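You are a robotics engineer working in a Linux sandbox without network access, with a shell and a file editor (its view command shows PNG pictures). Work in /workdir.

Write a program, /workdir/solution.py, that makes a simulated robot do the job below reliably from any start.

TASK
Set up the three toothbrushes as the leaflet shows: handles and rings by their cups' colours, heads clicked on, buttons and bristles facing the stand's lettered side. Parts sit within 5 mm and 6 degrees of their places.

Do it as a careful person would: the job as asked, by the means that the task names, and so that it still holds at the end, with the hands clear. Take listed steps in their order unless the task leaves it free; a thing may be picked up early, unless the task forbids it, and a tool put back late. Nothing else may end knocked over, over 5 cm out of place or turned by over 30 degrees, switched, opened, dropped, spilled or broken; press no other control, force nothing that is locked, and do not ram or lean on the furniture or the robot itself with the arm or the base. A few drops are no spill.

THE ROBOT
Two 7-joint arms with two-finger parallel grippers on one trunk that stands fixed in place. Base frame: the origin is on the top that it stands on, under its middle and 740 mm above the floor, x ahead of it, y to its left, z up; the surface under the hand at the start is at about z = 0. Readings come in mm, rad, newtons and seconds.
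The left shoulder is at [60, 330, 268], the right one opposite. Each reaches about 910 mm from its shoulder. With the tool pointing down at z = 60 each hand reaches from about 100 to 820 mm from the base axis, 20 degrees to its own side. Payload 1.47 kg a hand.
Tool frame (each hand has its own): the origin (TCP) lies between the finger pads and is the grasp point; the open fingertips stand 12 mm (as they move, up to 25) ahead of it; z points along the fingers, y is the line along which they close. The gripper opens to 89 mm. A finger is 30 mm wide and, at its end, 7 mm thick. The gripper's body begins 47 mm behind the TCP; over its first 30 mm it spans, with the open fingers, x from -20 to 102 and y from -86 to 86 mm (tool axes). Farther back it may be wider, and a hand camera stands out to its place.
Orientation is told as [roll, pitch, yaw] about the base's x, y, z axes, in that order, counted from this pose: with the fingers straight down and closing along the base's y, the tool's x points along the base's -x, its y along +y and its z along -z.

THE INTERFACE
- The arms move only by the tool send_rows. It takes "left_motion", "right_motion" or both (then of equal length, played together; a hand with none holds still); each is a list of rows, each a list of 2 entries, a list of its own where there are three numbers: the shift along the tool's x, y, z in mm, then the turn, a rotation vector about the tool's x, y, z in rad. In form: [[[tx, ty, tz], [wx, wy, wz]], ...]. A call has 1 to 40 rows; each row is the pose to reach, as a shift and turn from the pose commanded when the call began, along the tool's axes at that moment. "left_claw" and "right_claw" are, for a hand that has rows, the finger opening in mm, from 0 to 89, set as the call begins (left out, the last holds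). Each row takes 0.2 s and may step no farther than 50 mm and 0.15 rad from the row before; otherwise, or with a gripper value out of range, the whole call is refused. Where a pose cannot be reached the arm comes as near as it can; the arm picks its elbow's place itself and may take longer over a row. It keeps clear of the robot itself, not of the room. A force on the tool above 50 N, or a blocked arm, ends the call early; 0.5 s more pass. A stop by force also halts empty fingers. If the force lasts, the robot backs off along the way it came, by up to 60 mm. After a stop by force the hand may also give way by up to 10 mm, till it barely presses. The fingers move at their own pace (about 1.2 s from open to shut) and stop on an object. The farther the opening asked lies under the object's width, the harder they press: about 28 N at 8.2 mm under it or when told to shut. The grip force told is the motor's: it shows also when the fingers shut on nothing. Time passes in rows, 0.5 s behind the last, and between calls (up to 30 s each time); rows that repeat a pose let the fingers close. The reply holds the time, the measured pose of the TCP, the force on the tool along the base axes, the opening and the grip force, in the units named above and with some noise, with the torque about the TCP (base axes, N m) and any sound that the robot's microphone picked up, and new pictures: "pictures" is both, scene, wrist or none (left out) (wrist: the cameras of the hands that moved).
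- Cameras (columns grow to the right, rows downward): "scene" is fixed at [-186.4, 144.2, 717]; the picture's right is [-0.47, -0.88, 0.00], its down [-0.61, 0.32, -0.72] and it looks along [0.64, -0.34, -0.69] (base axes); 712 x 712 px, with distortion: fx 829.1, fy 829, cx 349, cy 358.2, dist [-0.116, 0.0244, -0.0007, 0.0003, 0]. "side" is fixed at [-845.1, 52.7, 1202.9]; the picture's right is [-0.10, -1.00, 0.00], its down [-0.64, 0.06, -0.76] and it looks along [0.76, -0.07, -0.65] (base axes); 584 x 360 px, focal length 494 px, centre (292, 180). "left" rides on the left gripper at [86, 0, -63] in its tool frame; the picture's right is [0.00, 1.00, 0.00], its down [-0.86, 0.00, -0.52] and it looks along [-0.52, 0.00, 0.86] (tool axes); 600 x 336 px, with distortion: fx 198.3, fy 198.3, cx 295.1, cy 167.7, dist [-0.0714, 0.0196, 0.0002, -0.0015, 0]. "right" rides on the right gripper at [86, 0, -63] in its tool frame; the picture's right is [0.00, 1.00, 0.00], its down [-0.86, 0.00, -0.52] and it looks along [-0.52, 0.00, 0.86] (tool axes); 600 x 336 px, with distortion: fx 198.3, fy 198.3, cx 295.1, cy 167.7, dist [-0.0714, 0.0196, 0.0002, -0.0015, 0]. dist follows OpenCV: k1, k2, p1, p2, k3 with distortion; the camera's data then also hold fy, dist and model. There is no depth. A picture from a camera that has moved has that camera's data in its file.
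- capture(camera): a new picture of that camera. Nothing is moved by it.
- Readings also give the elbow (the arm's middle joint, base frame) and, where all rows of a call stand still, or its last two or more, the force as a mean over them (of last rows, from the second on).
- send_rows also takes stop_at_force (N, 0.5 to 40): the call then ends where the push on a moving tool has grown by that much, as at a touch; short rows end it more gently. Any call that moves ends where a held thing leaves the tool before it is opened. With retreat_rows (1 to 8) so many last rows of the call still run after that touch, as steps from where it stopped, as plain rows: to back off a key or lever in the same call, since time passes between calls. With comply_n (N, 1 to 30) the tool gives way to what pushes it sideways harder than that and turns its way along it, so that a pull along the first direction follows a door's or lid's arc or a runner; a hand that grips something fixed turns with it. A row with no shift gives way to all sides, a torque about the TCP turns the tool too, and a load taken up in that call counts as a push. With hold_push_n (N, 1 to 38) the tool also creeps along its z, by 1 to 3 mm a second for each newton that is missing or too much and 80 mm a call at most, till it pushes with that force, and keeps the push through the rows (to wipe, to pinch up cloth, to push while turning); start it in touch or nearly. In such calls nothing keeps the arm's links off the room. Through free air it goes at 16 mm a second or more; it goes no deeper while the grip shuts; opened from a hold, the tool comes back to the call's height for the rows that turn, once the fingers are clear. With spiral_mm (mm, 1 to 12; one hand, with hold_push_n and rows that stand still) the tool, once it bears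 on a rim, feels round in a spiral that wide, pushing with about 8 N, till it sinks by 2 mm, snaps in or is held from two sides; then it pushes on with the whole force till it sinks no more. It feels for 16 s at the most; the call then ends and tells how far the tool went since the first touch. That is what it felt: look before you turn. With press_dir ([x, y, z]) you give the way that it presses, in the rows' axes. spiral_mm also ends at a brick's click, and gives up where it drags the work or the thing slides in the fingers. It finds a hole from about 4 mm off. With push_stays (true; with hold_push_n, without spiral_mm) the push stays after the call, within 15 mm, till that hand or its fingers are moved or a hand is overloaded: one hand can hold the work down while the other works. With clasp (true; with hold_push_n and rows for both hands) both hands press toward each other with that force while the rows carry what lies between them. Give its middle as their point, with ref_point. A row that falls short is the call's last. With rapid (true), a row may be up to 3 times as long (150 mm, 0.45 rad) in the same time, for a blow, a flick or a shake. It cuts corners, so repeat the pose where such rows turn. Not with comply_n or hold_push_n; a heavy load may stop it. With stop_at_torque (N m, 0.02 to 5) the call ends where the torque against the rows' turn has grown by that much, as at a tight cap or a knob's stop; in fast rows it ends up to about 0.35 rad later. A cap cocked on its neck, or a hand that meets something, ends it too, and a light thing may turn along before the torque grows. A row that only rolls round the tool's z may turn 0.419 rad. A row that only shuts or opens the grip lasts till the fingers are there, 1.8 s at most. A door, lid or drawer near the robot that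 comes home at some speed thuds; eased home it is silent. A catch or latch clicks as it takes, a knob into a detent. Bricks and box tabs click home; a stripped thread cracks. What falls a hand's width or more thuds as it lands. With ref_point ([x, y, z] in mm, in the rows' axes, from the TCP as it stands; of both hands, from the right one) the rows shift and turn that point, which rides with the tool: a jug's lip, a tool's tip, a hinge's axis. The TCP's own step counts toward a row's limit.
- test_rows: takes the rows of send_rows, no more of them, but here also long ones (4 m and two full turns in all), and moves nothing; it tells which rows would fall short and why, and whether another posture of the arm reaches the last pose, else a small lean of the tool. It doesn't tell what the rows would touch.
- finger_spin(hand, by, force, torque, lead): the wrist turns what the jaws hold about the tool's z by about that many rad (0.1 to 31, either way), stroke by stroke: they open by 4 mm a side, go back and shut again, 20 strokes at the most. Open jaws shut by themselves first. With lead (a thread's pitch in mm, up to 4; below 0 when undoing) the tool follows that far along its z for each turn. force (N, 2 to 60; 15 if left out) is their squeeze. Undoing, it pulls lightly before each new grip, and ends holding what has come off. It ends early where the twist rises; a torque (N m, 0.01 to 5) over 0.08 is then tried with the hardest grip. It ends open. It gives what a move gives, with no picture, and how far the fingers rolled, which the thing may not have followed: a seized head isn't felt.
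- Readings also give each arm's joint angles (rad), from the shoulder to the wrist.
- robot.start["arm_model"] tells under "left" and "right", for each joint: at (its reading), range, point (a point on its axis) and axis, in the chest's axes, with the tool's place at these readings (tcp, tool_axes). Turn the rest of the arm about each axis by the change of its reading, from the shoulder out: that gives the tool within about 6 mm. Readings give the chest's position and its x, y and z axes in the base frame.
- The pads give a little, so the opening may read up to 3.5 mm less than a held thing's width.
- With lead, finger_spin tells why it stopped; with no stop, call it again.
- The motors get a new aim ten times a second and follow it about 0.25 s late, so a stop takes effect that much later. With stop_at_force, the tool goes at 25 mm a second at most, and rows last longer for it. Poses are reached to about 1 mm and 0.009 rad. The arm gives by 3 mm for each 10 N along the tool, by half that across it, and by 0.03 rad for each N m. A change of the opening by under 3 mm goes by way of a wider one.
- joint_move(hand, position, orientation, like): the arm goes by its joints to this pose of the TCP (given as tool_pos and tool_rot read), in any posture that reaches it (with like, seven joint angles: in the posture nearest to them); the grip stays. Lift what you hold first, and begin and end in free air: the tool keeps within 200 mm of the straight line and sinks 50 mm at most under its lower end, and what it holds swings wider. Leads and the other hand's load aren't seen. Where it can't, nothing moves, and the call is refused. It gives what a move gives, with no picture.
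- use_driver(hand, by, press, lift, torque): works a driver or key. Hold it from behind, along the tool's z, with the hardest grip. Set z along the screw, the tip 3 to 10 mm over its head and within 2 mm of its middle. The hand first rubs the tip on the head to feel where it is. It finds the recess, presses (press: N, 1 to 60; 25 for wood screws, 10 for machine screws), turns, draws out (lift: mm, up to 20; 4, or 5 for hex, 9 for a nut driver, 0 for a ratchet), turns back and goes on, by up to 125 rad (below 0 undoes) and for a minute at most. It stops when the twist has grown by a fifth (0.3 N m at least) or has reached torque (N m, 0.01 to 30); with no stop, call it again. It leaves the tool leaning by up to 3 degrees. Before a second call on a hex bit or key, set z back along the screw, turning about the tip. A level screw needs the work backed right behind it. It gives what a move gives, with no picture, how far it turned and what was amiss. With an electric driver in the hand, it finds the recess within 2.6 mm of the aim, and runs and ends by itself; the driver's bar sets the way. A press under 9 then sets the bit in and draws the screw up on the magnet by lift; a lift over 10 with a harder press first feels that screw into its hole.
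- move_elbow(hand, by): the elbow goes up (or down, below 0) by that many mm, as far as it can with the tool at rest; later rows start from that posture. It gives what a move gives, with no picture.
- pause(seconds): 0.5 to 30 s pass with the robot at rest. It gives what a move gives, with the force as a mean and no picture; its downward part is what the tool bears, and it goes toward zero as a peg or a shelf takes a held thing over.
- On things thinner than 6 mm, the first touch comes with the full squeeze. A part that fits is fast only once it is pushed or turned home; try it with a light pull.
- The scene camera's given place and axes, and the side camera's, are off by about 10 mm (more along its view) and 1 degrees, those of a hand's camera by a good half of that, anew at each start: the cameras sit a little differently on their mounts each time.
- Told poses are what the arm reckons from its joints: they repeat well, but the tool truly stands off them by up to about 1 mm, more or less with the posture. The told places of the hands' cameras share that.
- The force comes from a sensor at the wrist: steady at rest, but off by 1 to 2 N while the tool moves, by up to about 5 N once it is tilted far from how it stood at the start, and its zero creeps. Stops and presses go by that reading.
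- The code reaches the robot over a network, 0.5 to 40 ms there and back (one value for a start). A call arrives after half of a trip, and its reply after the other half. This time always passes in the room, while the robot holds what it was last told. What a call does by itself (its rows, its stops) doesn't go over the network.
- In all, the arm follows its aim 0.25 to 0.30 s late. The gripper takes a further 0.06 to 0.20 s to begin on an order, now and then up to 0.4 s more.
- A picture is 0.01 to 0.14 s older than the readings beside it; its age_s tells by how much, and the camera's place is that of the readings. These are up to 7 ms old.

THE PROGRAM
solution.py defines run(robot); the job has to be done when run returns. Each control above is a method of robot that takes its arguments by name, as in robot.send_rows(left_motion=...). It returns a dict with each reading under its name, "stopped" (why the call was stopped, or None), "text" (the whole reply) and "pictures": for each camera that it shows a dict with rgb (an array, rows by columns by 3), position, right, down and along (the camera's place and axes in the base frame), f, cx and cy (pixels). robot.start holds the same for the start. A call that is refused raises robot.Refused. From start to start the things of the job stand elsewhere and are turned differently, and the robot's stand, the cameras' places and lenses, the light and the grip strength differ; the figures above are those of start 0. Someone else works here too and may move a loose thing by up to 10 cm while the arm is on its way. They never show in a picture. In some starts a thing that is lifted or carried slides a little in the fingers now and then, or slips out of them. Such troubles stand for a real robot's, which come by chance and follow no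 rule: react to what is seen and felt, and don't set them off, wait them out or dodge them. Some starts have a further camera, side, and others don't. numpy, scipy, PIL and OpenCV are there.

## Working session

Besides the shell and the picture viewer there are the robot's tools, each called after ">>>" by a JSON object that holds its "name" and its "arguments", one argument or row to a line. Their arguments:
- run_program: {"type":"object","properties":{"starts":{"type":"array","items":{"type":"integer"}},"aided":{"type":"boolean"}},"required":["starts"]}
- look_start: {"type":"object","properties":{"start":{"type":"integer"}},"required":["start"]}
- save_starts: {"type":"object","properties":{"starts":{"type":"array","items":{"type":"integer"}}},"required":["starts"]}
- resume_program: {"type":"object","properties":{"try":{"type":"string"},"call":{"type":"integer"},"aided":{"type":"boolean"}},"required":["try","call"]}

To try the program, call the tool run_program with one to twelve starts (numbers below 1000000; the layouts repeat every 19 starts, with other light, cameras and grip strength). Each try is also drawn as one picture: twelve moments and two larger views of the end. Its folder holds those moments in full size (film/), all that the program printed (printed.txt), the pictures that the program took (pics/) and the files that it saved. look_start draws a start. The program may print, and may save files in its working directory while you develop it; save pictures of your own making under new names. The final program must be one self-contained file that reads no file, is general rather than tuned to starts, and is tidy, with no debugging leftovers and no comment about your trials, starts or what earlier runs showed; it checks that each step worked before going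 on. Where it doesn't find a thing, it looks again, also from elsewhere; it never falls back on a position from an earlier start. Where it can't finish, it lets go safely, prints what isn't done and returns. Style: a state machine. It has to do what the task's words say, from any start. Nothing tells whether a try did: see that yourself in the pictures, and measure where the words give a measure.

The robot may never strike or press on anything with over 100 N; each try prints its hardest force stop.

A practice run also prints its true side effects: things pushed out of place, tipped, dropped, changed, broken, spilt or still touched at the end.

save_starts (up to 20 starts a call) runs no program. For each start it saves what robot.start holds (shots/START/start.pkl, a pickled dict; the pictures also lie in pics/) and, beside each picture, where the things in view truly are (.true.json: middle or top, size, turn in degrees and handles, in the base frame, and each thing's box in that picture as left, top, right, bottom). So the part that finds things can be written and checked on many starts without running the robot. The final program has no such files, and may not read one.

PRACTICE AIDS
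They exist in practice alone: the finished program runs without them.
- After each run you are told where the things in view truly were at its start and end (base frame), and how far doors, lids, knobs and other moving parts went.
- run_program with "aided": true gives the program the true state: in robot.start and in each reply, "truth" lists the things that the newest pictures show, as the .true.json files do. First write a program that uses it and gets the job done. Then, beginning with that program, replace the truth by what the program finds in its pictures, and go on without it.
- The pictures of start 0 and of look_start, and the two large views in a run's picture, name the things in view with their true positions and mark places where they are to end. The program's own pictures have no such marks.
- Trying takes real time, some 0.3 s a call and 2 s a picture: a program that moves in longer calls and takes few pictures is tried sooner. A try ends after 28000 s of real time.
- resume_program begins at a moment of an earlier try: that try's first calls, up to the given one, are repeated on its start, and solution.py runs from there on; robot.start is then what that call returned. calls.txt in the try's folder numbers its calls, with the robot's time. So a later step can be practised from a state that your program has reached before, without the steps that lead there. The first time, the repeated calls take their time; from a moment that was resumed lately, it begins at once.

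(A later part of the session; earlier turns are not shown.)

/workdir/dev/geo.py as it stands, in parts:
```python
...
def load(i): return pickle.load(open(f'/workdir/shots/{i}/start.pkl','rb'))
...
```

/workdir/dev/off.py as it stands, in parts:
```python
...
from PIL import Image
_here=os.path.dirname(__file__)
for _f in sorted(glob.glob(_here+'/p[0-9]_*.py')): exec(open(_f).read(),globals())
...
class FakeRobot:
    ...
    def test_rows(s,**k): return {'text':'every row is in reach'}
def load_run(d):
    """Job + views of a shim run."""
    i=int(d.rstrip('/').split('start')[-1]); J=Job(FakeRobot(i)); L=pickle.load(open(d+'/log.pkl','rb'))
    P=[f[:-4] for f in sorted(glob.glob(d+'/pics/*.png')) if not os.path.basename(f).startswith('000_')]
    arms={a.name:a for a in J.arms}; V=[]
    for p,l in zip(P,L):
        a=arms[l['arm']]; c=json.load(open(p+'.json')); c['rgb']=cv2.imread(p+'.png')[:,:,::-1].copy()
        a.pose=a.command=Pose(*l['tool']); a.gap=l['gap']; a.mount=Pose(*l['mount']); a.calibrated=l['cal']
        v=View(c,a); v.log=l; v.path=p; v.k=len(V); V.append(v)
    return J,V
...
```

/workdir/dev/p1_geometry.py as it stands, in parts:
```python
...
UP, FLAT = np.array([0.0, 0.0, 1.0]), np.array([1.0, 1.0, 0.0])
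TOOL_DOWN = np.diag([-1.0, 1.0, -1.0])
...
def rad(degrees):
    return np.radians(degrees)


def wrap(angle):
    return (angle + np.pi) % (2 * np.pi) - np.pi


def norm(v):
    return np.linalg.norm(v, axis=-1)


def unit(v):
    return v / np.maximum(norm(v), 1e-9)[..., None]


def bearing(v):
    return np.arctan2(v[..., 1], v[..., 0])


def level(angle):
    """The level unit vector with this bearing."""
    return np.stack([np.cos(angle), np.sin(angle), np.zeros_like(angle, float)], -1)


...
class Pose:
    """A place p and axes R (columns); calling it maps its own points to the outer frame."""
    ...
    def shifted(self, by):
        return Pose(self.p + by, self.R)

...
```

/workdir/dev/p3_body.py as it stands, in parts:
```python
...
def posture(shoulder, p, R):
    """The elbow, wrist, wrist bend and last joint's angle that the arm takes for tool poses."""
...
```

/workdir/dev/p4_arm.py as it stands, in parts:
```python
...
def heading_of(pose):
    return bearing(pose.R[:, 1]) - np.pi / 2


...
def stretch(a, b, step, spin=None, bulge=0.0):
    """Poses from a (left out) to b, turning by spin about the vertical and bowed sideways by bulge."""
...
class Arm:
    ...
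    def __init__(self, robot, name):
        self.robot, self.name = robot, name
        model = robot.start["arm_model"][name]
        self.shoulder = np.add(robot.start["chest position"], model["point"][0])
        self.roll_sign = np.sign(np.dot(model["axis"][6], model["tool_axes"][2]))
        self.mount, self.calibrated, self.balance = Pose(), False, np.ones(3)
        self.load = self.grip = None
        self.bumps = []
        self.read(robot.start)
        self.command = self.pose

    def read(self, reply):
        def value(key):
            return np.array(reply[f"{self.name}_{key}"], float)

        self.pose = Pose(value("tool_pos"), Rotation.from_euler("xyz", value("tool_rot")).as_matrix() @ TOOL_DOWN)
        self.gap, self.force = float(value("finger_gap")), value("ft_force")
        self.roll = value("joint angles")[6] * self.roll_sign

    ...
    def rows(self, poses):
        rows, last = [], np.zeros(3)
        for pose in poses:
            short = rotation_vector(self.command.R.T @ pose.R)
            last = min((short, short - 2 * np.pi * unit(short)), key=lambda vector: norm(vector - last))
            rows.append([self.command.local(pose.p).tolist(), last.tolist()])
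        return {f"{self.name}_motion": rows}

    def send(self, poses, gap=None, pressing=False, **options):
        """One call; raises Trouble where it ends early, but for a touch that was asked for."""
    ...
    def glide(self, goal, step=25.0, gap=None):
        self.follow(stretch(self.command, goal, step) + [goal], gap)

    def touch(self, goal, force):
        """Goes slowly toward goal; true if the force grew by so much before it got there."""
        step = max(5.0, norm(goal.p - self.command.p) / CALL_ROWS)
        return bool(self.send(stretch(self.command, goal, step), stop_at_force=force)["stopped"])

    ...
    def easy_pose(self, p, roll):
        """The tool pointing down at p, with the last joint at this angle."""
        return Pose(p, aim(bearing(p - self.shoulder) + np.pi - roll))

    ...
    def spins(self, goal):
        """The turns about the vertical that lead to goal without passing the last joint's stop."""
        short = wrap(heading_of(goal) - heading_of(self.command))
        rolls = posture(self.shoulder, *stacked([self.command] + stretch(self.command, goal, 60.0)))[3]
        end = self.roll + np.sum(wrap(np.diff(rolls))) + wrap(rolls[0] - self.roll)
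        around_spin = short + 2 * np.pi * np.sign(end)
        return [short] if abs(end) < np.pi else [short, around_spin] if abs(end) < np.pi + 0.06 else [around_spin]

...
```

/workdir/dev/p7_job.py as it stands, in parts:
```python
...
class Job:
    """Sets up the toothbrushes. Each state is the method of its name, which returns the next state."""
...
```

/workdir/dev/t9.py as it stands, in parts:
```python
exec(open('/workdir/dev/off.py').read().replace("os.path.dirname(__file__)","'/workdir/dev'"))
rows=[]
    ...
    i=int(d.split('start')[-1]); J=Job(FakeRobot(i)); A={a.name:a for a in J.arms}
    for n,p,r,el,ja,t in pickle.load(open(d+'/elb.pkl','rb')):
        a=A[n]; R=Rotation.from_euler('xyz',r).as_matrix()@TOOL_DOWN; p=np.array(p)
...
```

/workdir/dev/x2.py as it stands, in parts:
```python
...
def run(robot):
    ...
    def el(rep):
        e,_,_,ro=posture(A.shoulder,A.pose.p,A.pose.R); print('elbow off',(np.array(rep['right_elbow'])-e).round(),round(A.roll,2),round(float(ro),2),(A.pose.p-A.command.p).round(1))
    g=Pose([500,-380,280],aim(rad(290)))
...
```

View /tmp/a.png

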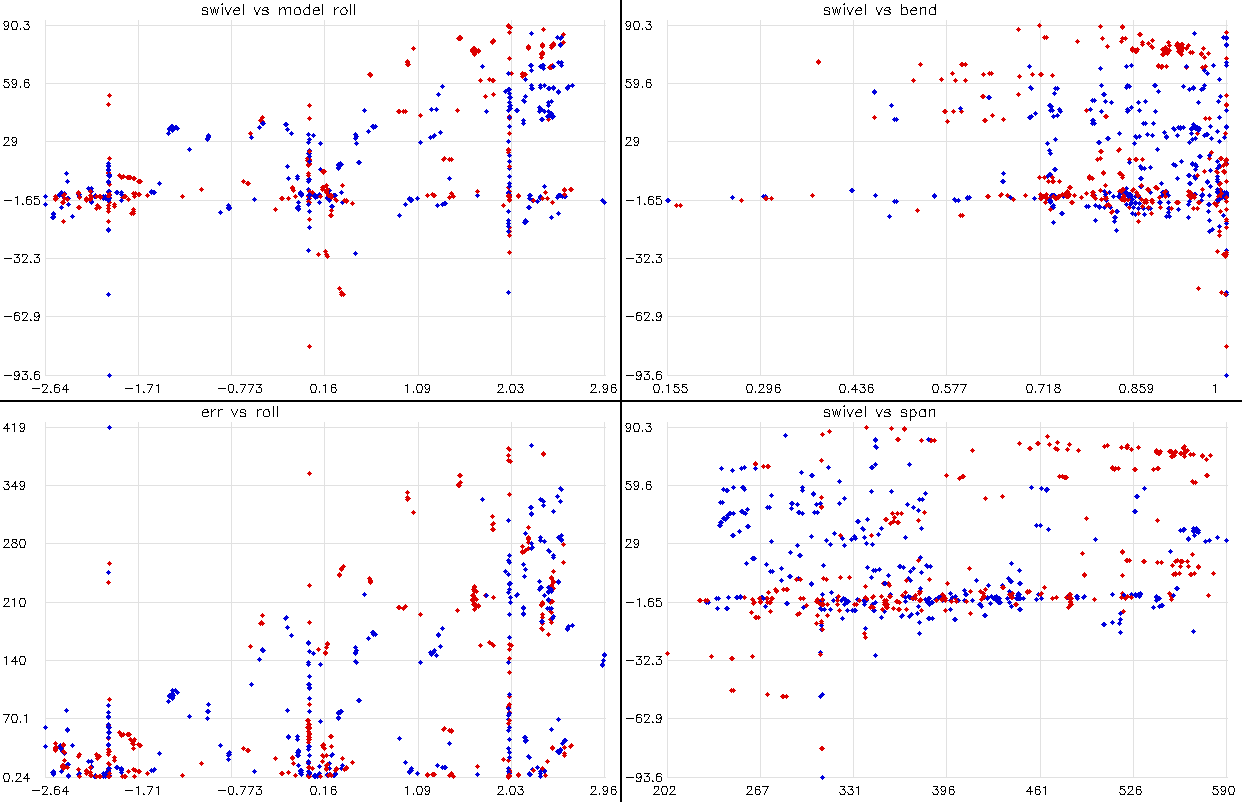

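```bash
cd /workdir; cat > dev/t10.py <<'E'
exec(open('/workdir/dev/off.py').read().replace("os.path.dirname(__file__)","'/workdir/dev'"))
d=sys.argv[1]; i=int(d.split('start')[-1]); J=Job(FakeRobot(i)); A={a.name:a for a in J.arms}
last={}
for n,p,r,el,ja,t in pickle.load(open(d+'/elb.pkl','rb')):
    a=A[n]; R=Rotation.from_euler('xyz',r).as_matrix()@TOOL_DOWN; p=np.array(p)
    e,w,b,roll=posture(a.shoulder,p,R)
    al=unit(w-a.shoulder); ac=unit(np.cross(UP,al)); up=np.cross(al,ac); q=np.array(el)-a.shoulder
    sw=np.degrees(np.arctan2(q@ac,q@up))
    if n not in last or abs(sw-last[n][0])>8 or abs(roll-last[n][1])>.5:
        last[n]=sw,roll; print(f"{t:6.1f} {n[0]} sw {sw:5.0f} roll {roll:5.2f} brg {np.degrees(bearing(p-a.shoulder)):4.0f} r {norm((p-a.shoulder)[:2]):4.0f} z {p[2]:4.0f} elz {el[2]:4.0f}",np.array(ja))
print({n:J.arms[0].robot.start['arm_model'][n]['range'] for n in A})
E
python3 dev/t10.py runs/019_start5 | head -90
```

```text
   1.6 l sw     0 roll  2.00 brg  -48 r  491 z  335 elz  559 [ 0.76  0.04  0.07  1.69 -0.    1.41 -2.  ]
   6.3 l sw     0 roll -0.00 brg  -48 r  491 z  335 elz  559 [ 0.76  0.04  0.07  1.69 -0.    1.41  0.  ]
  11.0 l sw     0 roll -2.00 brg  -48 r  490 z  335 elz  559 [ 0.76  0.04  0.07  1.69 -0.    1.42  2.  ]
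  13.9 r sw    11 roll  2.00 brg  -26 r  382 z  335 elz  559 [-0.93 -0.36  0.39  2.06  0.14  1.41  1.87]
  18.7 r sw     4 roll -0.00 brg  -26 r  383 z  335 elz  562 [-0.64 -0.33  0.16  2.06  0.05  1.41 -0.05]
  23.4 r sw    -2 roll -2.00 brg  -26 r  383 z  334 elz  563 [-0.37 -0.32 -0.07  2.06 -0.02  1.41 -1.98]
  32.5 l sw     3 roll  0.00 brg  -63 r  480 z  140 elz  550 [ 0.81  0.15  0.29  2.14 -0.05  0.86  0.04]
  37.2 l sw     5 roll  2.00 brg  -63 r  481 z  140 elz  549 [ 0.64  0.16  0.48  2.13 -0.1   0.87 -1.93]
  43.6 l sw   -29 roll  2.00 brg  -90 r  210 z  300 elz  458 [ 1.   -1.04  0.33  2.55  0.28  1.61 -2.4 ]
  47.6 r sw    14 roll -2.00 brg   46 r  323 z  139 elz  552 [ 0.22 -0.44  0.59  2.67  0.32  0.87 -2.25]
  52.3 r sw    30 roll  0.00 brg   46 r  323 z  140 elz  523 [-0.17 -0.62  0.96  2.65  0.61  0.99 -0.48]
  57.0 r sw    54 roll  2.00 brg   46 r  323 z  140 elz  446 [-0.46 -0.99  1.17  2.6   0.93  1.26  1.25]
  96.2 r sw    29 roll -0.00 brg   46 r  323 z  260 elz  523 [-0.   -0.68  0.64  2.41  0.4   1.32 -0.38]
 100.9 r sw    11 roll -2.00 brg   46 r  323 z  260 elz  544 [ 0.45 -0.55  0.29  2.43  0.16  1.24 -2.15]
 105.3 l sw    -0 roll  2.00 brg  -20 r  271 z  300 elz  522 [ 0.34 -0.73  0.01  2.45  0.01  1.42 -2.01]
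 113.0 r sw     3 roll -1.92 brg   75 r  444 z  200 elz  563 [ 0.68 -0.07  0.61  2.18  0.04  1.01 -1.96]
 128.9 r sw    45 roll  1.77 brg   55 r  304 z  215 elz  474 [-0.08 -0.92  0.84  2.56  0.66  1.35  1.17]
 130.7 r sw    50 roll  2.42 brg   46 r  323 z  215 elz  463 [-0.36 -0.95  0.93  2.5   0.74  1.38  1.76]
 155.4 r sw     7 roll -1.50 brg   78 r  440 z  238 elz  563 [ 0.53 -0.14  0.79  2.12  0.11  1.13 -1.59]
 158.0 r sw    -6 roll -2.48 brg   83 r  486 z  200 elz  555 [ 0.64  0.12  0.84  2.03 -0.1   1.04 -2.4 ]
 168.9 r sw    45 roll  0.55 brg   33 r  198 z  300 elz  424 [-0.27 -1.18  0.43  2.55  0.41  1.73 -0.05]
 173.4 r sw    41 roll  2.00 brg  -30 r  270 z  300 elz  477 [-1.43 -0.94  0.58  2.42  0.46  1.57  1.47]
 177.2 l sw   -51 roll  0.34 brg  -70 r  191 z  200 elz  444 [ 0.34 -1.04  0.89  2.63  0.38  1.61 -1.04]
 190.1 l sw    19 roll  0.01 brg  -72 r  474 z  216 elz  512 [ 0.71  0.47  0.69  1.54 -0.24  1.66  0.18]
 205.4 l sw     3 roll  0.03 brg  -71 r  474 z  203 elz  558 [ 0.53  0.06  0.73  2.06 -0.05  1.04  0.  ]
 209.3 l sw   -30 roll  0.09 brg  -84 r  129 z  201 elz  486 [ 0.88 -0.9   0.57  2.72  0.2   1.71 -0.52]
 224.5 l sw    17 roll -0.01 brg  -54 r  503 z  214 elz  497 [ 0.57  0.53  0.51  1.39 -0.2   1.69  0.16]
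 238.3 l sw     6 roll  0.34 brg  -54 r  502 z  203 elz  551 [ 0.39  0.16  0.58  1.95 -0.1   1.06 -0.27]
 242.7 l sw   -10 roll  0.22 brg  -63 r  331 z   91 elz  561 [ 0.47 -0.27  0.66  2.71  0.27  0.67 -0.42]
 247.8 l sw     1 roll  0.22 brg  -63 r  332 z   25 elz  561 [ 0.38  0.01  0.71  2.75 -0.02  0.38 -0.21]
 269.6 r sw    22 roll  2.00 brg  -70 r  330 z  301 elz  536 [-1.87 -0.6   0.5   2.3   0.28  1.39  1.72]
 275.1 l sw   -12 roll  0.00 brg  -20 r  210 z  300 elz  475 [ 0.11 -0.98  0.14  2.56  0.12  1.55 -0.16]
 282.4 r sw    32 roll  0.04 brg   23 r  162 z  300 elz  515 [-0.48 -0.73  0.62  2.34  0.17  2.01 -0.41]
 284.4 r sw    21 roll  0.00 brg   26 r  167 z   96 elz  546 [-0.55 -0.43  1.02  2.71  0.29  1.34 -0.3 ]
 289.3 r sw     1 roll  0.00 brg   27 r  168 z   30 elz  561 [-0.75 -0.02  1.2   2.76  0.03  1.02 -0.01]
 292.9 r sw    19 roll  0.00 brg   26 r  168 z   75 elz  551 [-0.62 -0.36  1.11  2.73  0.29  1.25 -0.27]
 295.5 r sw    37 roll  0.64 brg   53 r  263 z  220 elz  515 [-0.61 -0.68  0.96  2.4   0.72  1.85  0.23]
 309.2 r sw    86 roll  2.23 brg   55 r  261 z  237 elz  317 [-0.53 -1.52  0.81  2.54  0.89  1.93  1.2 ]
 313.8 r sw    -1 roll -0.01 brg  -40 r  270 z  299 elz  521 [-0.67 -0.73 -0.02  2.45 -0.01  1.42  0.01]
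 323.6 r sw    38 roll -0.23 brg   69 r  180 z   95 elz  504 [ 0.27 -0.69  1.26  2.73  0.34  1.29 -0.78]
 338.5 r sw    34 roll  1.32 brg   40 r  390 z  255 elz  524 [-0.76 -0.63  0.91  2.36  1.07  1.54  1.03]
 352.1 r sw    56 roll  1.97 brg   41 r  391 z  237 elz  468 [-0.76 -0.9   1.12  2.23  0.8   1.46  1.3 ]
 357.6 r sw    55 roll  2.49 brg   21 r  420 z  134 elz  449 [-1.15 -0.94  1.35  2.47  1.28  1.14  1.81]
 362.1 r sw    29 roll  1.99 brg  -40 r  270 z  300 elz  499 [-1.37 -0.84  0.46  2.43  0.34  1.5   1.61]
 368.5 l sw    20 roll  1.43 brg  -52 r  641 z  135 elz  462 [ 0.68  0.7   0.51  1.44 -0.82  1.18 -1.27]
 381.4 l sw    13 roll  0.14 brg  -62 r  481 z  248 elz  513 [ 0.77  0.44  0.46  1.42 -0.21  1.76 -0.02]
 395.8 l sw     1 roll  0.19 brg  -62 r  482 z  275 elz  560 [ 0.63  0.02  0.46  1.88 -0.01  1.24 -0.18]
 403.5 r sw    41 roll  2.33 brg   14 r  448 z  134 elz  500 [-1.35 -0.68  1.46  2.38  1.11  0.95  1.76]
 407.2 r sw    57 roll  2.59 brg   14 r  447 z  134 elz  437 [-1.62 -0.93  1.71  1.92  0.57  1.38  1.92]
 419.9 r sw    71 roll  2.50 brg   55 r  260 z  282 elz  412 [-0.26 -1.17  0.93  2.32  0.43  1.73  1.59]
 429.5 r sw    52 roll  2.17 brg   12 r  271 z  247 elz  455 [-0.64 -1.    0.89  2.51  0.29  1.4   1.46]
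 441.1 r sw    44 roll  2.43 brg   12 r  271 z   58 elz  483 [-0.82 -0.77  1.47  2.78  0.57  0.81  1.59]
 448.5 r sw    58 roll  2.23 brg   55 r  260 z  252 elz  417 [-0.17 -1.18  0.73  2.55  0.67  1.63  1.48]
 453.0 r sw    40 roll  2.15 brg   12 r  271 z  122 elz  485 [-0.61 -0.83  1.04  2.78  0.53  1.    1.48]
 467.4 r sw    69 roll  2.52 brg   55 r  259 z  247 elz  407 [-0.21 -1.18  0.99  2.41  0.47  1.65  1.62]
 475.6 r sw    50 roll  2.16 brg   12 r  272 z  247 elz  460 [-0.61 -0.98  0.86  2.52  0.28  1.38  1.48]
 487.1 r sw    42 roll  2.43 brg   12 r  272 z   57 elz  491 [-0.81 -0.73  1.45  2.79  0.54  0.78  1.63]
 494.5 r sw    57 roll  2.23 brg   55 r  260 z  252 elz  421 [-0.16 -1.16  0.73  2.55  0.65  1.62  1.49]
 499.2 r sw    38 roll  2.15 brg   12 r  270 z  122 elz  490 [-0.59 -0.81  1.02  2.79  0.5   0.99  1.5 ]
 505.4 r sw    10 roll -0.21 brg   12 r  270 z  122 elz  559 [-0.21 -0.35  0.48  2.66  0.09  1.06 -0.36]
 511.6 r sw    -4 roll -2.64 brg   12 r  270 z  122 elz  560 [ 0.28 -0.36 -0.19  2.7   0.11  1.01 -2.57]
 519.7 r sw    68 roll  1.73 brg   12 r  270 z  226 elz  360 [-0.67 -1.36  0.92  2.7   0.62  1.34  0.75]
 522.2 r sw    58 roll  2.31 brg   12 r  270 z  122 elz  420 [-0.74 -1.08  1.27  2.73  0.66  1.13  1.4 ]
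 534.0 r sw    80 roll  2.52 brg   55 r  259 z  247 elz  364 [-0.33 -1.33  1.    2.39  0.56  1.75  1.48]
 542.2 r sw    62 roll  2.16 brg   12 r  271 z  247 elz  421 [-0.75 -1.13  0.93  2.51  0.41  1.44  1.33]
 565.5 r sw    51 roll  2.14 brg   12 r  271 z  122 elz  446 [-0.73 -0.99  1.15  2.76  0.69  1.11  1.33]
 571.7 r sw    16 roll -0.22 brg   12 r  270 z  122 elz  552 [-0.45 -0.41  0.71  2.65  0.2   1.07 -0.46]
 577.9 r sw     0 roll -2.64 brg   12 r  269 z  121 elz  561 [ 0.07 -0.36  0.02  2.7   0.19  1.02 -2.65]
 585.8 r sw    18 roll  0.50 brg   12 r  271 z  122 elz  548 [-0.65 -0.46  0.73  2.67  0.49  1.12  0.23]
 590.5 r sw    -4 roll -0.00 brg  -70 r  330 z  300 elz  549 [-1.1  -0.52 -0.1   2.31 -0.04  1.34  0.05]
 594.4 r sw    69 roll  2.34 brg   12 r  269 z  122 elz  372 [-0.8  -1.25  1.31  2.7   0.79  1.26  1.31]
 606.1 r sw    84 roll  2.52 brg   55 r  260 z  247 elz  349 [-0.37 -1.39  1.    2.38  0.59  1.77  1.45]
 615.3 r sw    69 roll  2.22 brg   55 r  261 z  276 elz  391 [-0.35 -1.28  0.73  2.47  0.72  1.79  1.36]
 623.5 r sw    33 roll -0.01 brg   55 r  261 z  260 elz  483 [ 0.24 -0.91  0.52  2.56  0.41  1.43 -0.45]
 628.2 r sw     8 roll -2.00 brg   55 r  260 z  260 elz  513 [ 0.77 -0.78  0.14  2.58  0.1   1.33 -2.11]
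 640.3 r sw     9 roll  1.40 brg   14 r  417 z  261 elz  563 [-0.41 -0.24  0.6   2.15  0.15  1.19  1.28]
 643.5 r sw    -9 roll  2.49 brg    8 r  483 z  134 elz  546 [-0.54  0.21  0.71  2.13 -0.18  0.86  2.62]
 648.6 r sw     5 roll  2.00 brg  -40 r  329 z  301 elz  548 [-0.87 -0.52  0.13  2.31  0.07  1.35  1.94]
{'left': [[-3.05433, 3.05433], [-2.02458, 2.05949], [-3.05433, 3.05433], [-0.05236, 3.15905], [-3.05433, 3.05433], [-1.65806, 3.10669], [-3.05433, 3.05433]], 'right': [[-3.05433, 3.05433], [-2.02458, 2.05949], [-3.05433, 3.05433], [-0.05236, 3.15905], [-3.05433, 3.05433], [-1.65806, 3.10669], [-3.05433, 3.05433]]}
```

```bash
cd /workdir; cat dev/build.py; cat > dev/x4.py <<'E'
np.set_printoptions(precision=2,suppress=True,linewidth=200)
def run(robot):
    J=Job(robot); a=J.arms[1]; last={}
    sr=robot.send_rows
    def s2(**k):
        r=sr(**k); last['r']=r; return r
    robot.send_rows=s2
    def rep(tag,r=None):
        r=r or last['r']; a.read(r); el=np.array(r['right_elbow']); e,w,b,roll=posture(a.shoulder,a.pose.p,a.pose.R)
        al=unit(w-a.shoulder); ac=unit(np.cross(UP,al)); up=np.cross(al,ac); q=el-a.shoulder
        print(f"{r['time']:6.1f} {tag} sw {np.degrees(np.arctan2(q@ac,q@up)):.0f} roll {roll:.2f} elz {el[2]:.0f}",np.array(r['right_joint angles']),a.pose.p-a.command.p)
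    g=a.easy_pose(a.shoulder*FLAT+260*level(rad(55))+290*UP,2.5)
    P=stretch(a.command,g,30,a.spins(g)[0])
    for k in range(0,len(P),4): a.send(P[k:k+4]); rep('move')
    for k in range(3): a.send([a.command]*5); rep('still5')
    r=robot.move_elbow(hand='right',by=200); rep('elbow',r); print(r['text'][:300])
    for k in range(3): a.send([a.command]*5); rep('still5')
    for k in range(3): a.glide(a.command.shifted(-10*UP),2); rep('down')
    r=robot.move_elbow(hand='right',by=200); rep('elbow',r)
    for k in range(3): a.touch(a.command.shifted(10*UP),5); rep('touch')
    r=robot.move_elbow(hand='right',by=200); rep('elbow',r)
    g=a.easy_pose(a.shoulder*FLAT+330*level(rad(-20))+290*UP,2.5)
    P=stretch(a.command,g,30,a.spins(g)[0])
    for k in range(0,len(P),4): a.send(P[k:k+4]); rep('move')
    for k in range(3): a.send([a.command]*10); rep('still10')
    r=robot.move_elbow(hand='right',by=200); rep('elbow',r); print(r['text'][:300])
    print(robot.test_rows(**a.rows([a.command.shifted(10*UP)]))['text'])
E
python3 dev/build.py dev/x4.py
```

```text
import glob,sys
parts=sorted(glob.glob('/workdir/dev/p[0-9]_*.py'))
if len(sys.argv)>2: parts=parts[:int(sys.argv[2])]
s=''.join(open(f).read() for f in parts)
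if len(sys.argv)>1 and sys.argv[1]!='-': s+='\n\n'+open(sys.argv[1]).read()
open('/workdir/solution.py','w').write(s); print(len(s.split('\n')),'lines')
1612 lines
```

>>> {"name": "run_program", "arguments": {
  "starts": [0]
}}

```text
start 0: the program ran to its end; ended at 41 s after 28 calls; force stops 0; side effects: none; picture: runs/020_start0/film.png
truly, at the start (base frame, mm): charging stand middle [430.0, -117.0, 17.0], turned -99.0 degrees; pink toothbrush handle middle [269.0, 78.0, 88.0], turned -15.0 degrees; pink ring middle [511.0, -245.0, 4.0], turned -56.0 degrees; yellow toothbrush handle middle [318.0, 28.0, 88.0], turned -70.0 degrees; yellow ring middle [228.0, -176.0, 4.0], turned -40.0 degrees; teal toothbrush handle middle [219.0, 127.0, 88.0], turned -35.0 degrees; teal ring middle [257.0, -235.0, 4.0], turned -79.0 degrees; brush head middle [592.0, -248.0, 52.0], turned -65.0 degrees; brush head middle [636.0, -291.0, 52.0], turned -30.0 degrees; brush head middle [678.0, -334.0, 52.0], turned -10.0 degrees; leaflet middle [642.0, 26.0, 133.0], turned -45.0 degrees
truly, at the end (base frame, mm): charging stand middle [430.0, -117.0, 17.0], turned -99.0 degrees; pink toothbrush handle middle [269.0, 78.0, 88.0], turned -15.0 degrees; pink ring middle [511.0, -245.0, 4.0], turned -56.0 degrees; yellow toothbrush handle middle [318.0, 28.0, 88.0], turned -70.0 degrees; yellow ring middle [228.0, -176.0, 4.0], turned -40.0 degrees; teal toothbrush handle middle [219.0, 127.0, 88.0], turned -35.0 degrees; teal ring middle [257.0, -235.0, 4.0], turned -79.0 degrees; brush head middle [592.0, -248.0, 52.0], turned -65.0 degrees; brush head middle [636.0, -291.0, 52.0], turned -30.0 degrees; brush head middle [678.0, -334.0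, 52.0], turned -10.0 degrees; leaflet middle [642.0, 26.0, 133.0], turned -45.0 degrees
]
left_tool_rot: [0.0, 0.0, 0.0]
left_ft_force: [0.0, -0.2, 0.1]
left_torque: [0.03, 0.0, 0.0]
left_finger_gap: 88.8
left_grip_force: 0.0
left_joint angles: [0.471, 0.126, 0.218, 1.641, -0.028, 1.379, -2.449]
left_elbow: [132.9, 279.7, 551.9]
right_tool_po
  13.2 still5 sw 13 roll 2.50 elz 510 [ 0.66 -0.79  0.21  2.5   0.15  1.43  2.33] [ 0.16 -0.09  0.39]
  14.8 still5 sw 13 roll 2.50 elz 510 [ 0.66 -0.79  0.21  2.5   0.15  1.43  2.33] [ 0.12 -0.07  0.29]
  16.3 still5 sw 13 roll 2.50 elz 510 [ 0.66 -0.79  0.21  2.5   0.15  1.43  2.33] [ 0.09 -0.05  0.22]
  18.3 down sw 13 roll 2.50 elz 510 [ 0.66 -0.79  0.22  2.52  0.16  1.4   2.33] [0.37 0.26 0.09]
  20.3 down sw 13 roll 2.50 elz 510 [ 0.65 -0.79  0.22  2.55  0.16  1.37  2.32] [ 0.28  0.2  -0.01]
  22.2 down sw 12 roll 2.50 elz 511 [ 0.68 -0.79  0.21  2.58  0.15  1.34  2.33] [ 0.43  0.07 -0.23]
  23.1 elbow sw 12 roll 2.50 elz 511 [ 0.68 -0.79  0.21  2.58  0.15  1.34  2.33] [ 0.53  0.07 -0.03]
  24.2 touch sw 12 roll 2.50 elz 510 [ 0.67 -0.79  0.21  2.56  0.15  1.37  2.33] [0.02 0.13 0.05]
  25.4 touch sw 12 roll 2.50 elz 510 [ 0.67 -0.79  0.21  2.53  0.15  1.4   2.33] [ 0.02  0.1  -0.04]
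  26.6 touch sw 12 roll 2.50 elz 511 [ 0.66 -0.79  0.21  2.5   0.15  1.43  2.33] [-0.21  0.15 -0.18]
  27.4 elbow sw 13 roll 2.50 elz 511 [ 0.66 -0.79  0.21  2.5   0.15  1.43  2.33] [-0.31  0.25 -0.38]
  28.8 move sw 3 roll 2.45 elz 493 [ 0.45 -0.89  0.04  2.56  0.03  1.48  2.42] [ 0.58 -0.4  -0.02]
  30.1 move sw -8 roll 2.39 elz 506 [ 0.24 -0.82 -0.13  2.52 -0.1   1.44  2.5 ] [ 0.41 -0.32 -0.14]
  31.7 move sw -12 roll 2.46 elz 538 [ 0.07 -0.6  -0.27  2.38 -0.16  1.35  2.62] [ 0.32 -0.08 -0.03]
  32.4 move sw -12 roll 2.49 elz 546 [ 0.03 -0.53 -0.3   2.33 -0.15  1.33  2.65] [ 0.45  0.35 -0.15]
  35.0 still10 sw -12 roll 2.49 elz 546 [ 0.03 -0.54 -0.3   2.33 -0.15  1.32  2.65] [ 0.41  0.26 -0.11]
  37.5 still10 sw -12 roll 2.49 elz 546 [ 0.03 -0.54 -0.3   2.33 -0.15  1.32  2.65] [ 0.31  0.2  -0.08]
  40.1 still10 sw -12 roll 2.49 elz 546 [ 0.03 -0.54 -0.3   2.33 -0.15  1.32  2.65] [ 0.16  0.15 -0.06]
  41.0 elbow sw -12 roll 2.49 elz 546 [ 0.03 -0.54 -0.3   2.33 -0.15  1.32  2.65] [ 0.16  0.15 -0.06]
time: 41.0
left_tool_pos: [462.7, 8.7, 316.2]
left_tool_rot: [0.0, 0.0, 0.0]
left_ft_force: [0.1, -0.1, 0.2]
left_torque: [0.03, 0.01, 0.0]
left_finger_gap: 88.8
left_grip_force: 0.0
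left_joint angles: [0.471, 0.126, 0.218, 1.641, -0.028, 1.379, -2.449]
left_elbow: [132.9, 279.7, 551.9]
right_tool_p
every row is in reach
```

```bash
cd /workdir; grep -E '^ *[0-9]+\.[0-9] ' runs/020_start0/printed.txt | head -14; grep -v -E '^ *[0-9]+\.[0-9] |^(left|right|time)' runs/020_start0/printed.txt | head
```

```text
   1.4 move sw 26 roll 2.59 elz 534 [-0.92 -0.59  0.64  2.33  0.35  1.33  2.25] [-0.08  0.18  0.16]
   2.8 move sw 36 roll 2.48 elz 488 [-0.63 -0.89  0.57  2.47  0.43  1.48  2.  ] [ 0.06  0.21 -0.06]
   4.1 move sw 48 roll 2.49 elz 448 [-0.33 -1.06  0.59  2.5   0.5   1.62  1.87] [ 0.13  0.31 -0.19]
   5.4 move sw 55 roll 2.50 elz 437 [-0.14 -1.1   0.66  2.45  0.58  1.67  1.8 ] [ 0.28 -0.06  0.38]
   7.0 still5 sw 55 roll 2.50 elz 437 [-0.14 -1.1   0.66  2.45  0.58  1.68  1.8 ] [ 0.21 -0.04  0.21]
   8.6 still5 sw 55 roll 2.50 elz 437 [-0.14 -1.1   0.66  2.45  0.58  1.68  1.8 ] [ 0.16 -0.03  0.15]
  10.1 still5 sw 55 roll 2.50 elz 437 [-0.14 -1.1   0.66  2.45  0.58  1.68  1.8 ] [ 0.12 -0.03  0.12]
  11.7 elbow sw 13 roll 2.50 elz 511 [ 0.66 -0.79  0.21  2.5   0.15  1.43  2.33] [ 0.22 -0.23  0.12]
  13.2 still5 sw 13 roll 2.50 elz 510 [ 0.66 -0.79  0.21  2.5   0.15  1.43  2.33] [ 0.16 -0.09  0.39]
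  14.8 still5 sw 13 roll 2.50 elz 510 [ 0.66 -0.79  0.21  2.5   0.15  1.43  2.33] [ 0.12 -0.07  0.29]
  16.3 still5 sw 13 roll 2.50 elz 510 [ 0.66 -0.79  0.21  2.5   0.15  1.43  2.33] [ 0.09 -0.05  0.22]
  18.3 down sw 13 roll 2.50 elz 510 [ 0.66 -0.79  0.22  2.52  0.16  1.4   2.33] [0.37 0.26 0.09]
  20.3 down sw 13 roll 2.50 elz 510 [ 0.65 -0.79  0.22  2.55  0.16  1.37  2.32] [ 0.28  0.2  -0.01]
  22.2 down sw 12 roll 2.50 elz 511 [ 0.68 -0.79  0.21  2.58  0.15  1.34  2.33] [ 0.43  0.07 -0.23]
every row is in reach
```

```bash
cd /workdir; grep -v '^\.\.\.\.' runs/019_start5/printed.txt | cut -c1-130 | grep -E 'teal handle|seated|hover|grip |stand ' | head -40; echo;  grep -v '^\.\.\.\.' runs/019_start3/printed.txt | cut -c1-130 | sed -n '/#41/,$p' | grep -v '^\['
```

```text
    stand [ 285.4 -102.5    0. ] 17.1 ('pink', 'yellow', 'teal')
[60s/128] search teal handle
    #14 teal handle STANDING a=0.60 d=[ 8.6 -3.8 -0. ] err [-3.6  4.1 -0. ] yaw -10.0 tilt 0.3/0
    hover right [-20.   0.] roll -1.96 unreachable 0
    grip [-2.9  0.3 -0.1] [ 0.8 -0.6 -2.3] err [-1.8 -0.3  0.6] yaw -0.1 tilt 1.2/2
    seated True right askew [-0.1, -0.1] True
    hover left [ 0. 24.] roll 1.04 unreachable 0
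    grip [ 0.7 -0.9 -0. ] [-0.1 -0.6 -2.5] err [-0.9 -1.5  0.3] yaw 0.7 tilt 0.6/1
    seated True left askew [0.1, 0.1] True
[206s/313] locate teal handle
    #25 teal handle STANDING a=1.00 d=[ 3.3 -3.9 -0.1] err [-0.  -0.1 -0.1] yaw -10.0 tilt 0.4/0
    #25 teal handle STANDING+ a=0.96 d=[-0.1  0.3 -0.1] err [ 0.   0.1 -0.2] yaw 3.0 tilt 0.5/0
[210s/318] pick teal handle
    hover left [20. 24.] roll 0.63 unreachable 2
    #26 teal handle STANDING a=0.96 d=[-0.1  0.6 -0.1] err [-0.1  0.5 -0.3] yaw 3.0 tilt 0.6/0
    #26 teal handle STANDING+ a=0.96 d=[-0.   0.2 -0.1] err [-0.1  0.7 -0.3] yaw 3.3 tilt 0.6/0
[221s/329] place teal handle
    #27 teal handle GRIPPED+ a=0.82 d=[-0.5 -0.4 -0. ] err [-1.5  0.2 -0.5] yaw 3.9 tilt 0.2/1
    grip [0.1 0.  1. ] [-0.8 -0.9  1. ] err [-2.6  1.6 -1.5] yaw 4.6 tilt 1.0/1
[236s/350] inspect teal handle
    #28 teal handle IN_CUP a=0.92 d=[-0.1  0.  -0. ] err [-0.9 -1.1 -0. ] yaw 4.0 tilt 0.3/0
    #28 teal handle IN_CUP+ a=0.93 d=[-0. -0. -0.] err [-0.9 -1.1 -0.1] yaw 1.2 tilt 0.4/0
    seated True left askew [-2.8, -2.8] True
    hover left [60.  0.] roll 0.42 unreachable 0
    grip [1.  1.2 0.5] [-0.6 -0.2 -0. ] err [-2.1 -0.5  0.1] tilt 0.5/0
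    seated True left askew [0.5] False
    hover right [160.  36.] roll -0.3 unreachable 39
    grip [-0.6 -0.3 -0.1] [ 0.1 -0.1 -0. ] err [-1.3  0.6  0.6] tilt 0.3/0
    seated True right askew [-0.6] False
    hover right [240.  36.] roll -0.78 unreachable 18
    grip [-0.7  2.1 -0.5] [ 1.4  0.1 -0. ] err [-2.4 -0.4  0.4] tilt 1.5/0
    #36 teal handle IN_CUP+ a=0.94 d=[-0.2 -0.1 -0.1] err [-1.5 -0.7 -0.1] yaw 2.4 tilt 0.3/0
    #37 teal handle IN_CUP+ a=0.82 d=[0.1 0.1 0. ] err [-2.3  1.5 -0.1] yaw 0.2 tilt 0.9/0
    seated True right askew [-4.4] False
    hover left [ 0. 24.] roll 1.27 unreachable 0
    grip [ 0.5 -0.1 -0.8] [-0.6 -0.1 -0.2] err [-0.2  0.3  0.8] yaw 0.2 tilt 0.6/1
    seated True left askew [-0.2, -0.4] True
    hover right [  0. -24.] roll 1.92 unreachable 0
    grip [-0.2 -0.2 -0.1] [ 0.3 -0.8 -1.2] err [-0.9  1.1  0.6] yaw -1.1 tilt 1.1/1
    grip [0.2 0.2 0.1] [-0.1  0.3  0.2] err [-1.1  0.7  0.8] yaw -0.9 tilt 0.2/1

    #41 teal handle IN_CUP+ a=0.76 d=[-0.1 -0.  -0. ] err [ 0.9  0.2 -0. ] yaw -0.2 tilt 0.4/0
    seated True left askew [-2.0] False
    #42 head for the yel STANDING a=1.00 d=[1.9 0.1 0. ] err [ 1.3 -0.6 -0.5] yaw 20.0 tilt 0.1/0
    #42 head for the yel STANDING+ a=0.88 d=[ 0.1 -0.   0. ] err [ 1.7 -0.3 -0.5] yaw 1.6 tilt 0.3/0
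    hover left [ 0. 36.] roll 1.64 unreachable 0
    #43 head for the yel STANDING a=1.00 d=[0.  0.3 0. ] err [ 1.7 -0.1 -0.5] yaw 1.6 tilt 0.4/0
    #43 head for the yel STANDING+ a=0.87 d=[ 0. -0.  0.] err [ 1.9 -0.1 -0.4] yaw 0.7 tilt 0.6/0
    #44 head for the yel GRIPPED+ a=0.56 d=[-1.1  0.   0.6] err [0.7 0.5 0.9] yaw -0.6 tilt 0.7/1
    grip [0. 0. 0.] [0. 0. 0.] err [1.2 0.3 0.3] yaw 0.8 tilt 0.2/1
place (head for the yellow handle): its place isn't in sight
    #45 head for the yel GRIPPED+ a=0.79 d=[-0.4  0.2  0.7] err [0.7 0.2 1.3] yaw -0.8 tilt 0.4/1
    grip [-0.1  0.1 -0.8] [-0.3  0.1 -1.6] err [0.7 0.2 1.3] yaw -0.8 tilt 0.4/1
    push True [-0.1 -0.2  1.1] F [-1.  -0.1 -0.4] gap 11.2
    #46 yellow handle IN_CUP a=0.86 d=[-0.1  0.1  0. ] err [-0.5  1.1  0. ] yaw 0.6 tilt 0.2/0
    #46 yellow handle IN_CUP+ a=0.88 d=[0.  0.1 0. ] err [-0.4  1.   0. ] yaw 0.6 tilt 0.2/0
    seated True left askew [-0.0, -0.0] True
    #47 head for the yel STANDING a=0.89 d=[ 0.6 -0.4  0. ] err [ 1.1  0.7 -0.5] yaw -1.0 tilt 0.1/0
    #47 head for the yel STANDING+ a=0.95 d=[0. 0. 0.] err [ 1.3  0.7 -0.5] yaw -0.0 tilt 0.2/0
    hover left [0. 0.] roll 1.4 unreachable 0
    #48 head for the yel STANDING a=0.92 d=[-0.7 -0.  -0. ] err [ 0.5  0.6 -0.5] yaw -0.1 tilt 0.3/0
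    #48 head for the yel STANDING+ a=0.95 d=[ 0.1 -0.  -0. ] err [ 0.7  0.7 -0.5] yaw 0.8 tilt 0.2/0
    #49 head for the yel GRIPPED+ a=0.92 d=[-0.2  0.1  0.1] err [0.6 0.8 0.2] yaw 0.1 tilt 0.2/0
    grip [ 0.2  0.1 -0.1] [-0.2 -0.3 -0.5] err [0.6 0.8 0.2] yaw 0.1 tilt 0.2/0
    #49 yellow handle IN_CUP+ a=0.85 d=[0.  0.1 0. ] err [-0.   1.4  0. ] yaw 0.6 tilt 0.1/0
      ! 461.6 heard: snap
    push True [ 0.7 -1.9  0.1] F [-0.8  1.  15.1] gap 11.2
    #50 yellow handle IN_CUP+ a=0.76 d=[-0.  0.  0.] err [-0.2  1.3  0.1] yaw 0.9 tilt 0.3/0
    #50 head for the yel ON_SHAFT a=0.92 d=[ 0.  -0.6 -0. ] err [ 0.8  0.8 -0.5] yaw 0.7 tilt 0.2/0
    #50 head for the yel ON_SHAFT+ a=0.96 d=[ 0.1 -0.  -0.1] err [ 1.   0.7 -0.6] yaw -0.1 tilt 0.3/0
    seated True left askew [0.3, -0.8] True
    #51 head for the pin STANDING a=1.00 d=[ 3.7 -0.5  0. ] err [ 2.2  0.6 -0.5] yaw -15.0 tilt 0.1/0
    #51 head for the pin STANDING+ a=1.00 d=[0.1 0.1 0. ] err [ 2.6  0.3 -0.4] yaw -0.1 tilt 0.4/0
    hover right [  0. -24.] roll 2.96 unreachable 0
    #52 head for the pin STANDING a=0.64 d=[0.2 0.3 0. ] err [ 2.9  0.6 -0.4] yaw -0.1 tilt 0.4/0
    #52 head for the pin STANDING+ a=0.83 d=[-0.1 -0.   0. ] err [ 2.7  0.7 -0.4] yaw -0.7 tilt 0.4/0
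    #53 head for the pin GRIPPED+ a=0.88 d=[ 0.1 -0.2 -0. ] err [1.5 0.7 0.1] yaw 0.4 tilt 0.3/0
    grip [-0.2 -0.2 -0. ] [ 0.5 -0.1  0.8] err [1.5 0.7 0.1] yaw 0.4 tilt 0.3/0
    #53 pink handle IN_CUP+ a=0.56 d=[-0.1  0.   0. ] err [0.8 1.1 0.1] yaw 1.5 tilt 0.3/0
      ! 507.1 heard: snap
    push True [1.8 1.1 0.7] F [-0.9 -0.7 16.1] gap 11.2
    #54 pink handle IN_CUP+ a=0.76 d=[0.  0.1 0. ] err [0.1 1.9 0.1] yaw 1.7 tilt 0.1/0
    #54 head for the pin ON_SHAFT a=0.81 d=[ 0.  -0.7 -0.3] err [ 1.3  1.3 -0.6] yaw -0.3 tilt 0.0/0
    #54 head for the pin ON_SHAFT+ a=0.87 d=[ 0.1 -0.1  0.2] err [ 1.6  1.3 -0.4] yaw 3.8 tilt 0.4/0
    seated True right askew [1.0, 4.0] True
    #55 head for the tea STANDING a=1.00 d=[-0.3 -0.2  0. ] err [ 1.2  1.6 -0.5] yaw -35.0 tilt 0.1/0
    #55 head for the tea STANDING+ a=0.97 d=[0. 0. 0.] err [ 1.6  0.8 -0.5] yaw 0.2 tilt 0.1/0
    hover right [0. 0.] roll 2.33 unreachable 0
    #56 head for the tea STANDING a=0.97 d=[-0.1  0.3  0. ] err [ 1.5  1.1 -0.5] yaw 0.2 tilt 0.1/0
    #56 head for the tea STANDING+ a=0.99 d=[0. 0. 0.] err [ 1.6  1.2 -0.4] yaw 0.1 tilt 0.1/0
    #57 head for the tea GRIPPED+ a=0.92 d=[0.  0.  0.1] err [ 2.1  0.2 -0.5] yaw 1.3 tilt 0.3/0
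    grip [-0.   0.  -0.1] [0.  0.1 0.8] err [ 2.1  0.2 -0.5] yaw 1.3 tilt 0.3/0
    #57 teal handle IN_CUP+ a=0.88 d=[-0.1 -0.2 -0. ] err [ 0.9  1.1 -0. ] yaw -0.3 tilt 0.3/0
      ! 558.3 heard: snap
    push True [2.1 1.2 0.6] F [-1.2 -0.7 16.6] gap 11.2
    #58 teal handle IN_CUP+ a=0.76 d=[-0.1 -0.  -0. ] err [ 0.3  1.7 -0.1] yaw -0.9 tilt 0.5/0
    #58 head for the tea ON_SHAFT a=0.92 d=[ 0.3 -0.   0.2] err [ 1.4  1.7 -0.3] yaw 1.0 tilt 0.0/0
    #58 head for the tea ON_SHAFT+ a=0.95 d=[ 0.1 -0.   0.1] err [ 1.7  1.7 -0.3] yaw 1.4 tilt 0.2/0
    seated True right askew [-2.9, 0.4] True
    #59 teal handle IN_CUP+ a=0.76 d=[-0.  -0.1 -0. ] err [ 0.4  1.3 -0.1] yaw -0.7 tilt 0.5/0
    #59 head for the tea ON_SHAFT a=0.97 d=[0.7 0.1 0.8] err [1.1 1.4 0.3] yaw 1.1 tilt 0.0/0
    #59 head for the tea ON_SHAFT+ a=0.97 d=[ 0.1 -0.   0.3] err [1.4 1.5 0.5] yaw 2.4 tilt 0.2/0
    seated True right askew [-2.8, 1.4] True
    #60 pink handle IN_CUP+ a=0.77 d=[0.1 0.2 0. ] err [0.2 2.2 0.1] yaw 2.8 tilt 0.2/0
    #60 head for the pin ON_SHAFT a=0.78 d=[ 0.3 -0.8  0.3] err [ 1.   1.5 -0.1] yaw -0.2 tilt 0.0/0
    #60 head for the pin ON_SHAFT+ a=0.86 d=[ 0.2 -0.1  0.3] err [1.4 1.5 0.2] yaw 4.2 tilt 0.4/0
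    seated True right askew [2.0, 4.4] True
    #61 yellow handle IN_CUP+ a=0.77 d=[0.  0.1 0. ] err [0.2 2.8 0.1] yaw 1.9 tilt 0.2/0
    #61 head for the yel ON_SHAFT a=0.92 d=[ 0.5 -0.9  0.5] err [0.6 0.8 0.1] yaw 0.9 tilt 0.1/0
    #61 head for the yel ON_SHAFT+ a=0.96 d=[ 0.3 -0.1  0. ] err [1.1 0.7 0.1] yaw 1.9 tilt 0.3/0
    seated True right askew [1.0, 1.0] True
The three toothbrushes are set up.
pictures 62 troubles 1 done 9
```

```bash
cd /workdir; cat > dev/t11.py <<'E'
exec(open('/workdir/dev/off.py').read().replace("os.path.dirname(__file__)","'/workdir/dev'"))
for d in sys.argv[1:]:
    try: L=pickle.load(open(d+'/log.pkl','rb'))
    except: continue
    for k,l in enumerate(L):
        if l['grip'] and 'head' in l['part'] and l['truth']:
            tool=Pose(*l['tool']); held=tool@Pose(*l['grip']); c=held((0,-1.45,39.5))
            t=min([t for t in l['truth'] if 'head' in t['name']],key=lambda t:norm(c-t['centre']))
            print(d[5:],k,'true-tool %.1f'%np.degrees(wrap(rad(t['yaw'])-heading_of(tool)+np.pi/2)),'prior-tool %.1f'%np.degrees(wrap(held.yaw-heading_of(tool)+np.pi/2)),'tilt',t['tilt'],t['yaw'])
E
python3 dev/t11.py runs/01[6-9]_*
```

```text
016_start0 47 true-tool -0.4 prior-tool 0.1 tilt 0 -99.0
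016_start0 51 true-tool -1.2 prior-tool 0.0 tilt 1 -100.0
016_start0 55 true-tool -0.1 prior-tool 0.3 tilt 0 -99.0
018_start1 40 true-tool 0.9 prior-tool 0.1 tilt 0 -79.0
018_start1 44 true-tool 0.6 prior-tool -0.0 tilt 0 -79.0
018_start1 48 true-tool 0.2 prior-tool 0.3 tilt 0 -80.0
019_start2 41 true-tool 0.5 prior-tool 0.3 tilt 1 110.0
019_start2 45 true-tool -0.3 prior-tool 0.1 tilt 0 109.0
019_start2 49 true-tool -0.4 prior-tool 0.1 tilt 0 109.0
019_start3 44 true-tool -0.9 prior-tool -0.1 tilt 1 -99.0
019_start3 45 true-tool -0.9 prior-tool -0.1 tilt 1 -101.0
019_start3 49 true-tool -0.7 prior-tool -0.0 tilt 0 -99.0
019_start3 53 true-tool 0.3 prior-tool -0.2 tilt 0 -98.0
019_start3 57 true-tool -0.5 prior-tool -0.0 tilt 0 -99.0
019_start4 52 true-tool 0.0 prior-tool -0.0 tilt 0 -151.0
019_start4 56 true-tool -1.4 prior-tool -0.2 tilt 0 -152.0
019_start4 60 true-tool -0.2 prior-tool -0.1 tilt 0 -151.0
019_start5 40 true-tool -0.4 prior-tool -0.0 tilt 1 17.0
019_start5 44 true-tool -0.0 prior-tool 0.1 tilt 1 17.0
019_start5 45 true-tool -0.0 prior-tool -1.1 tilt 1 1.0
019_start5 49 true-tool -0.4 prior-tool 0.1 tilt 1 17.0
019_start5 50 true-tool -0.9 prior-tool -0.7 tilt 1 0.0
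019_start5 56 true-tool -0.6 prior-tool -0.0 tilt 0 17.0
019_start5 57 true-tool 0.0 prior-tool -0.9 tilt 0 1.0
```

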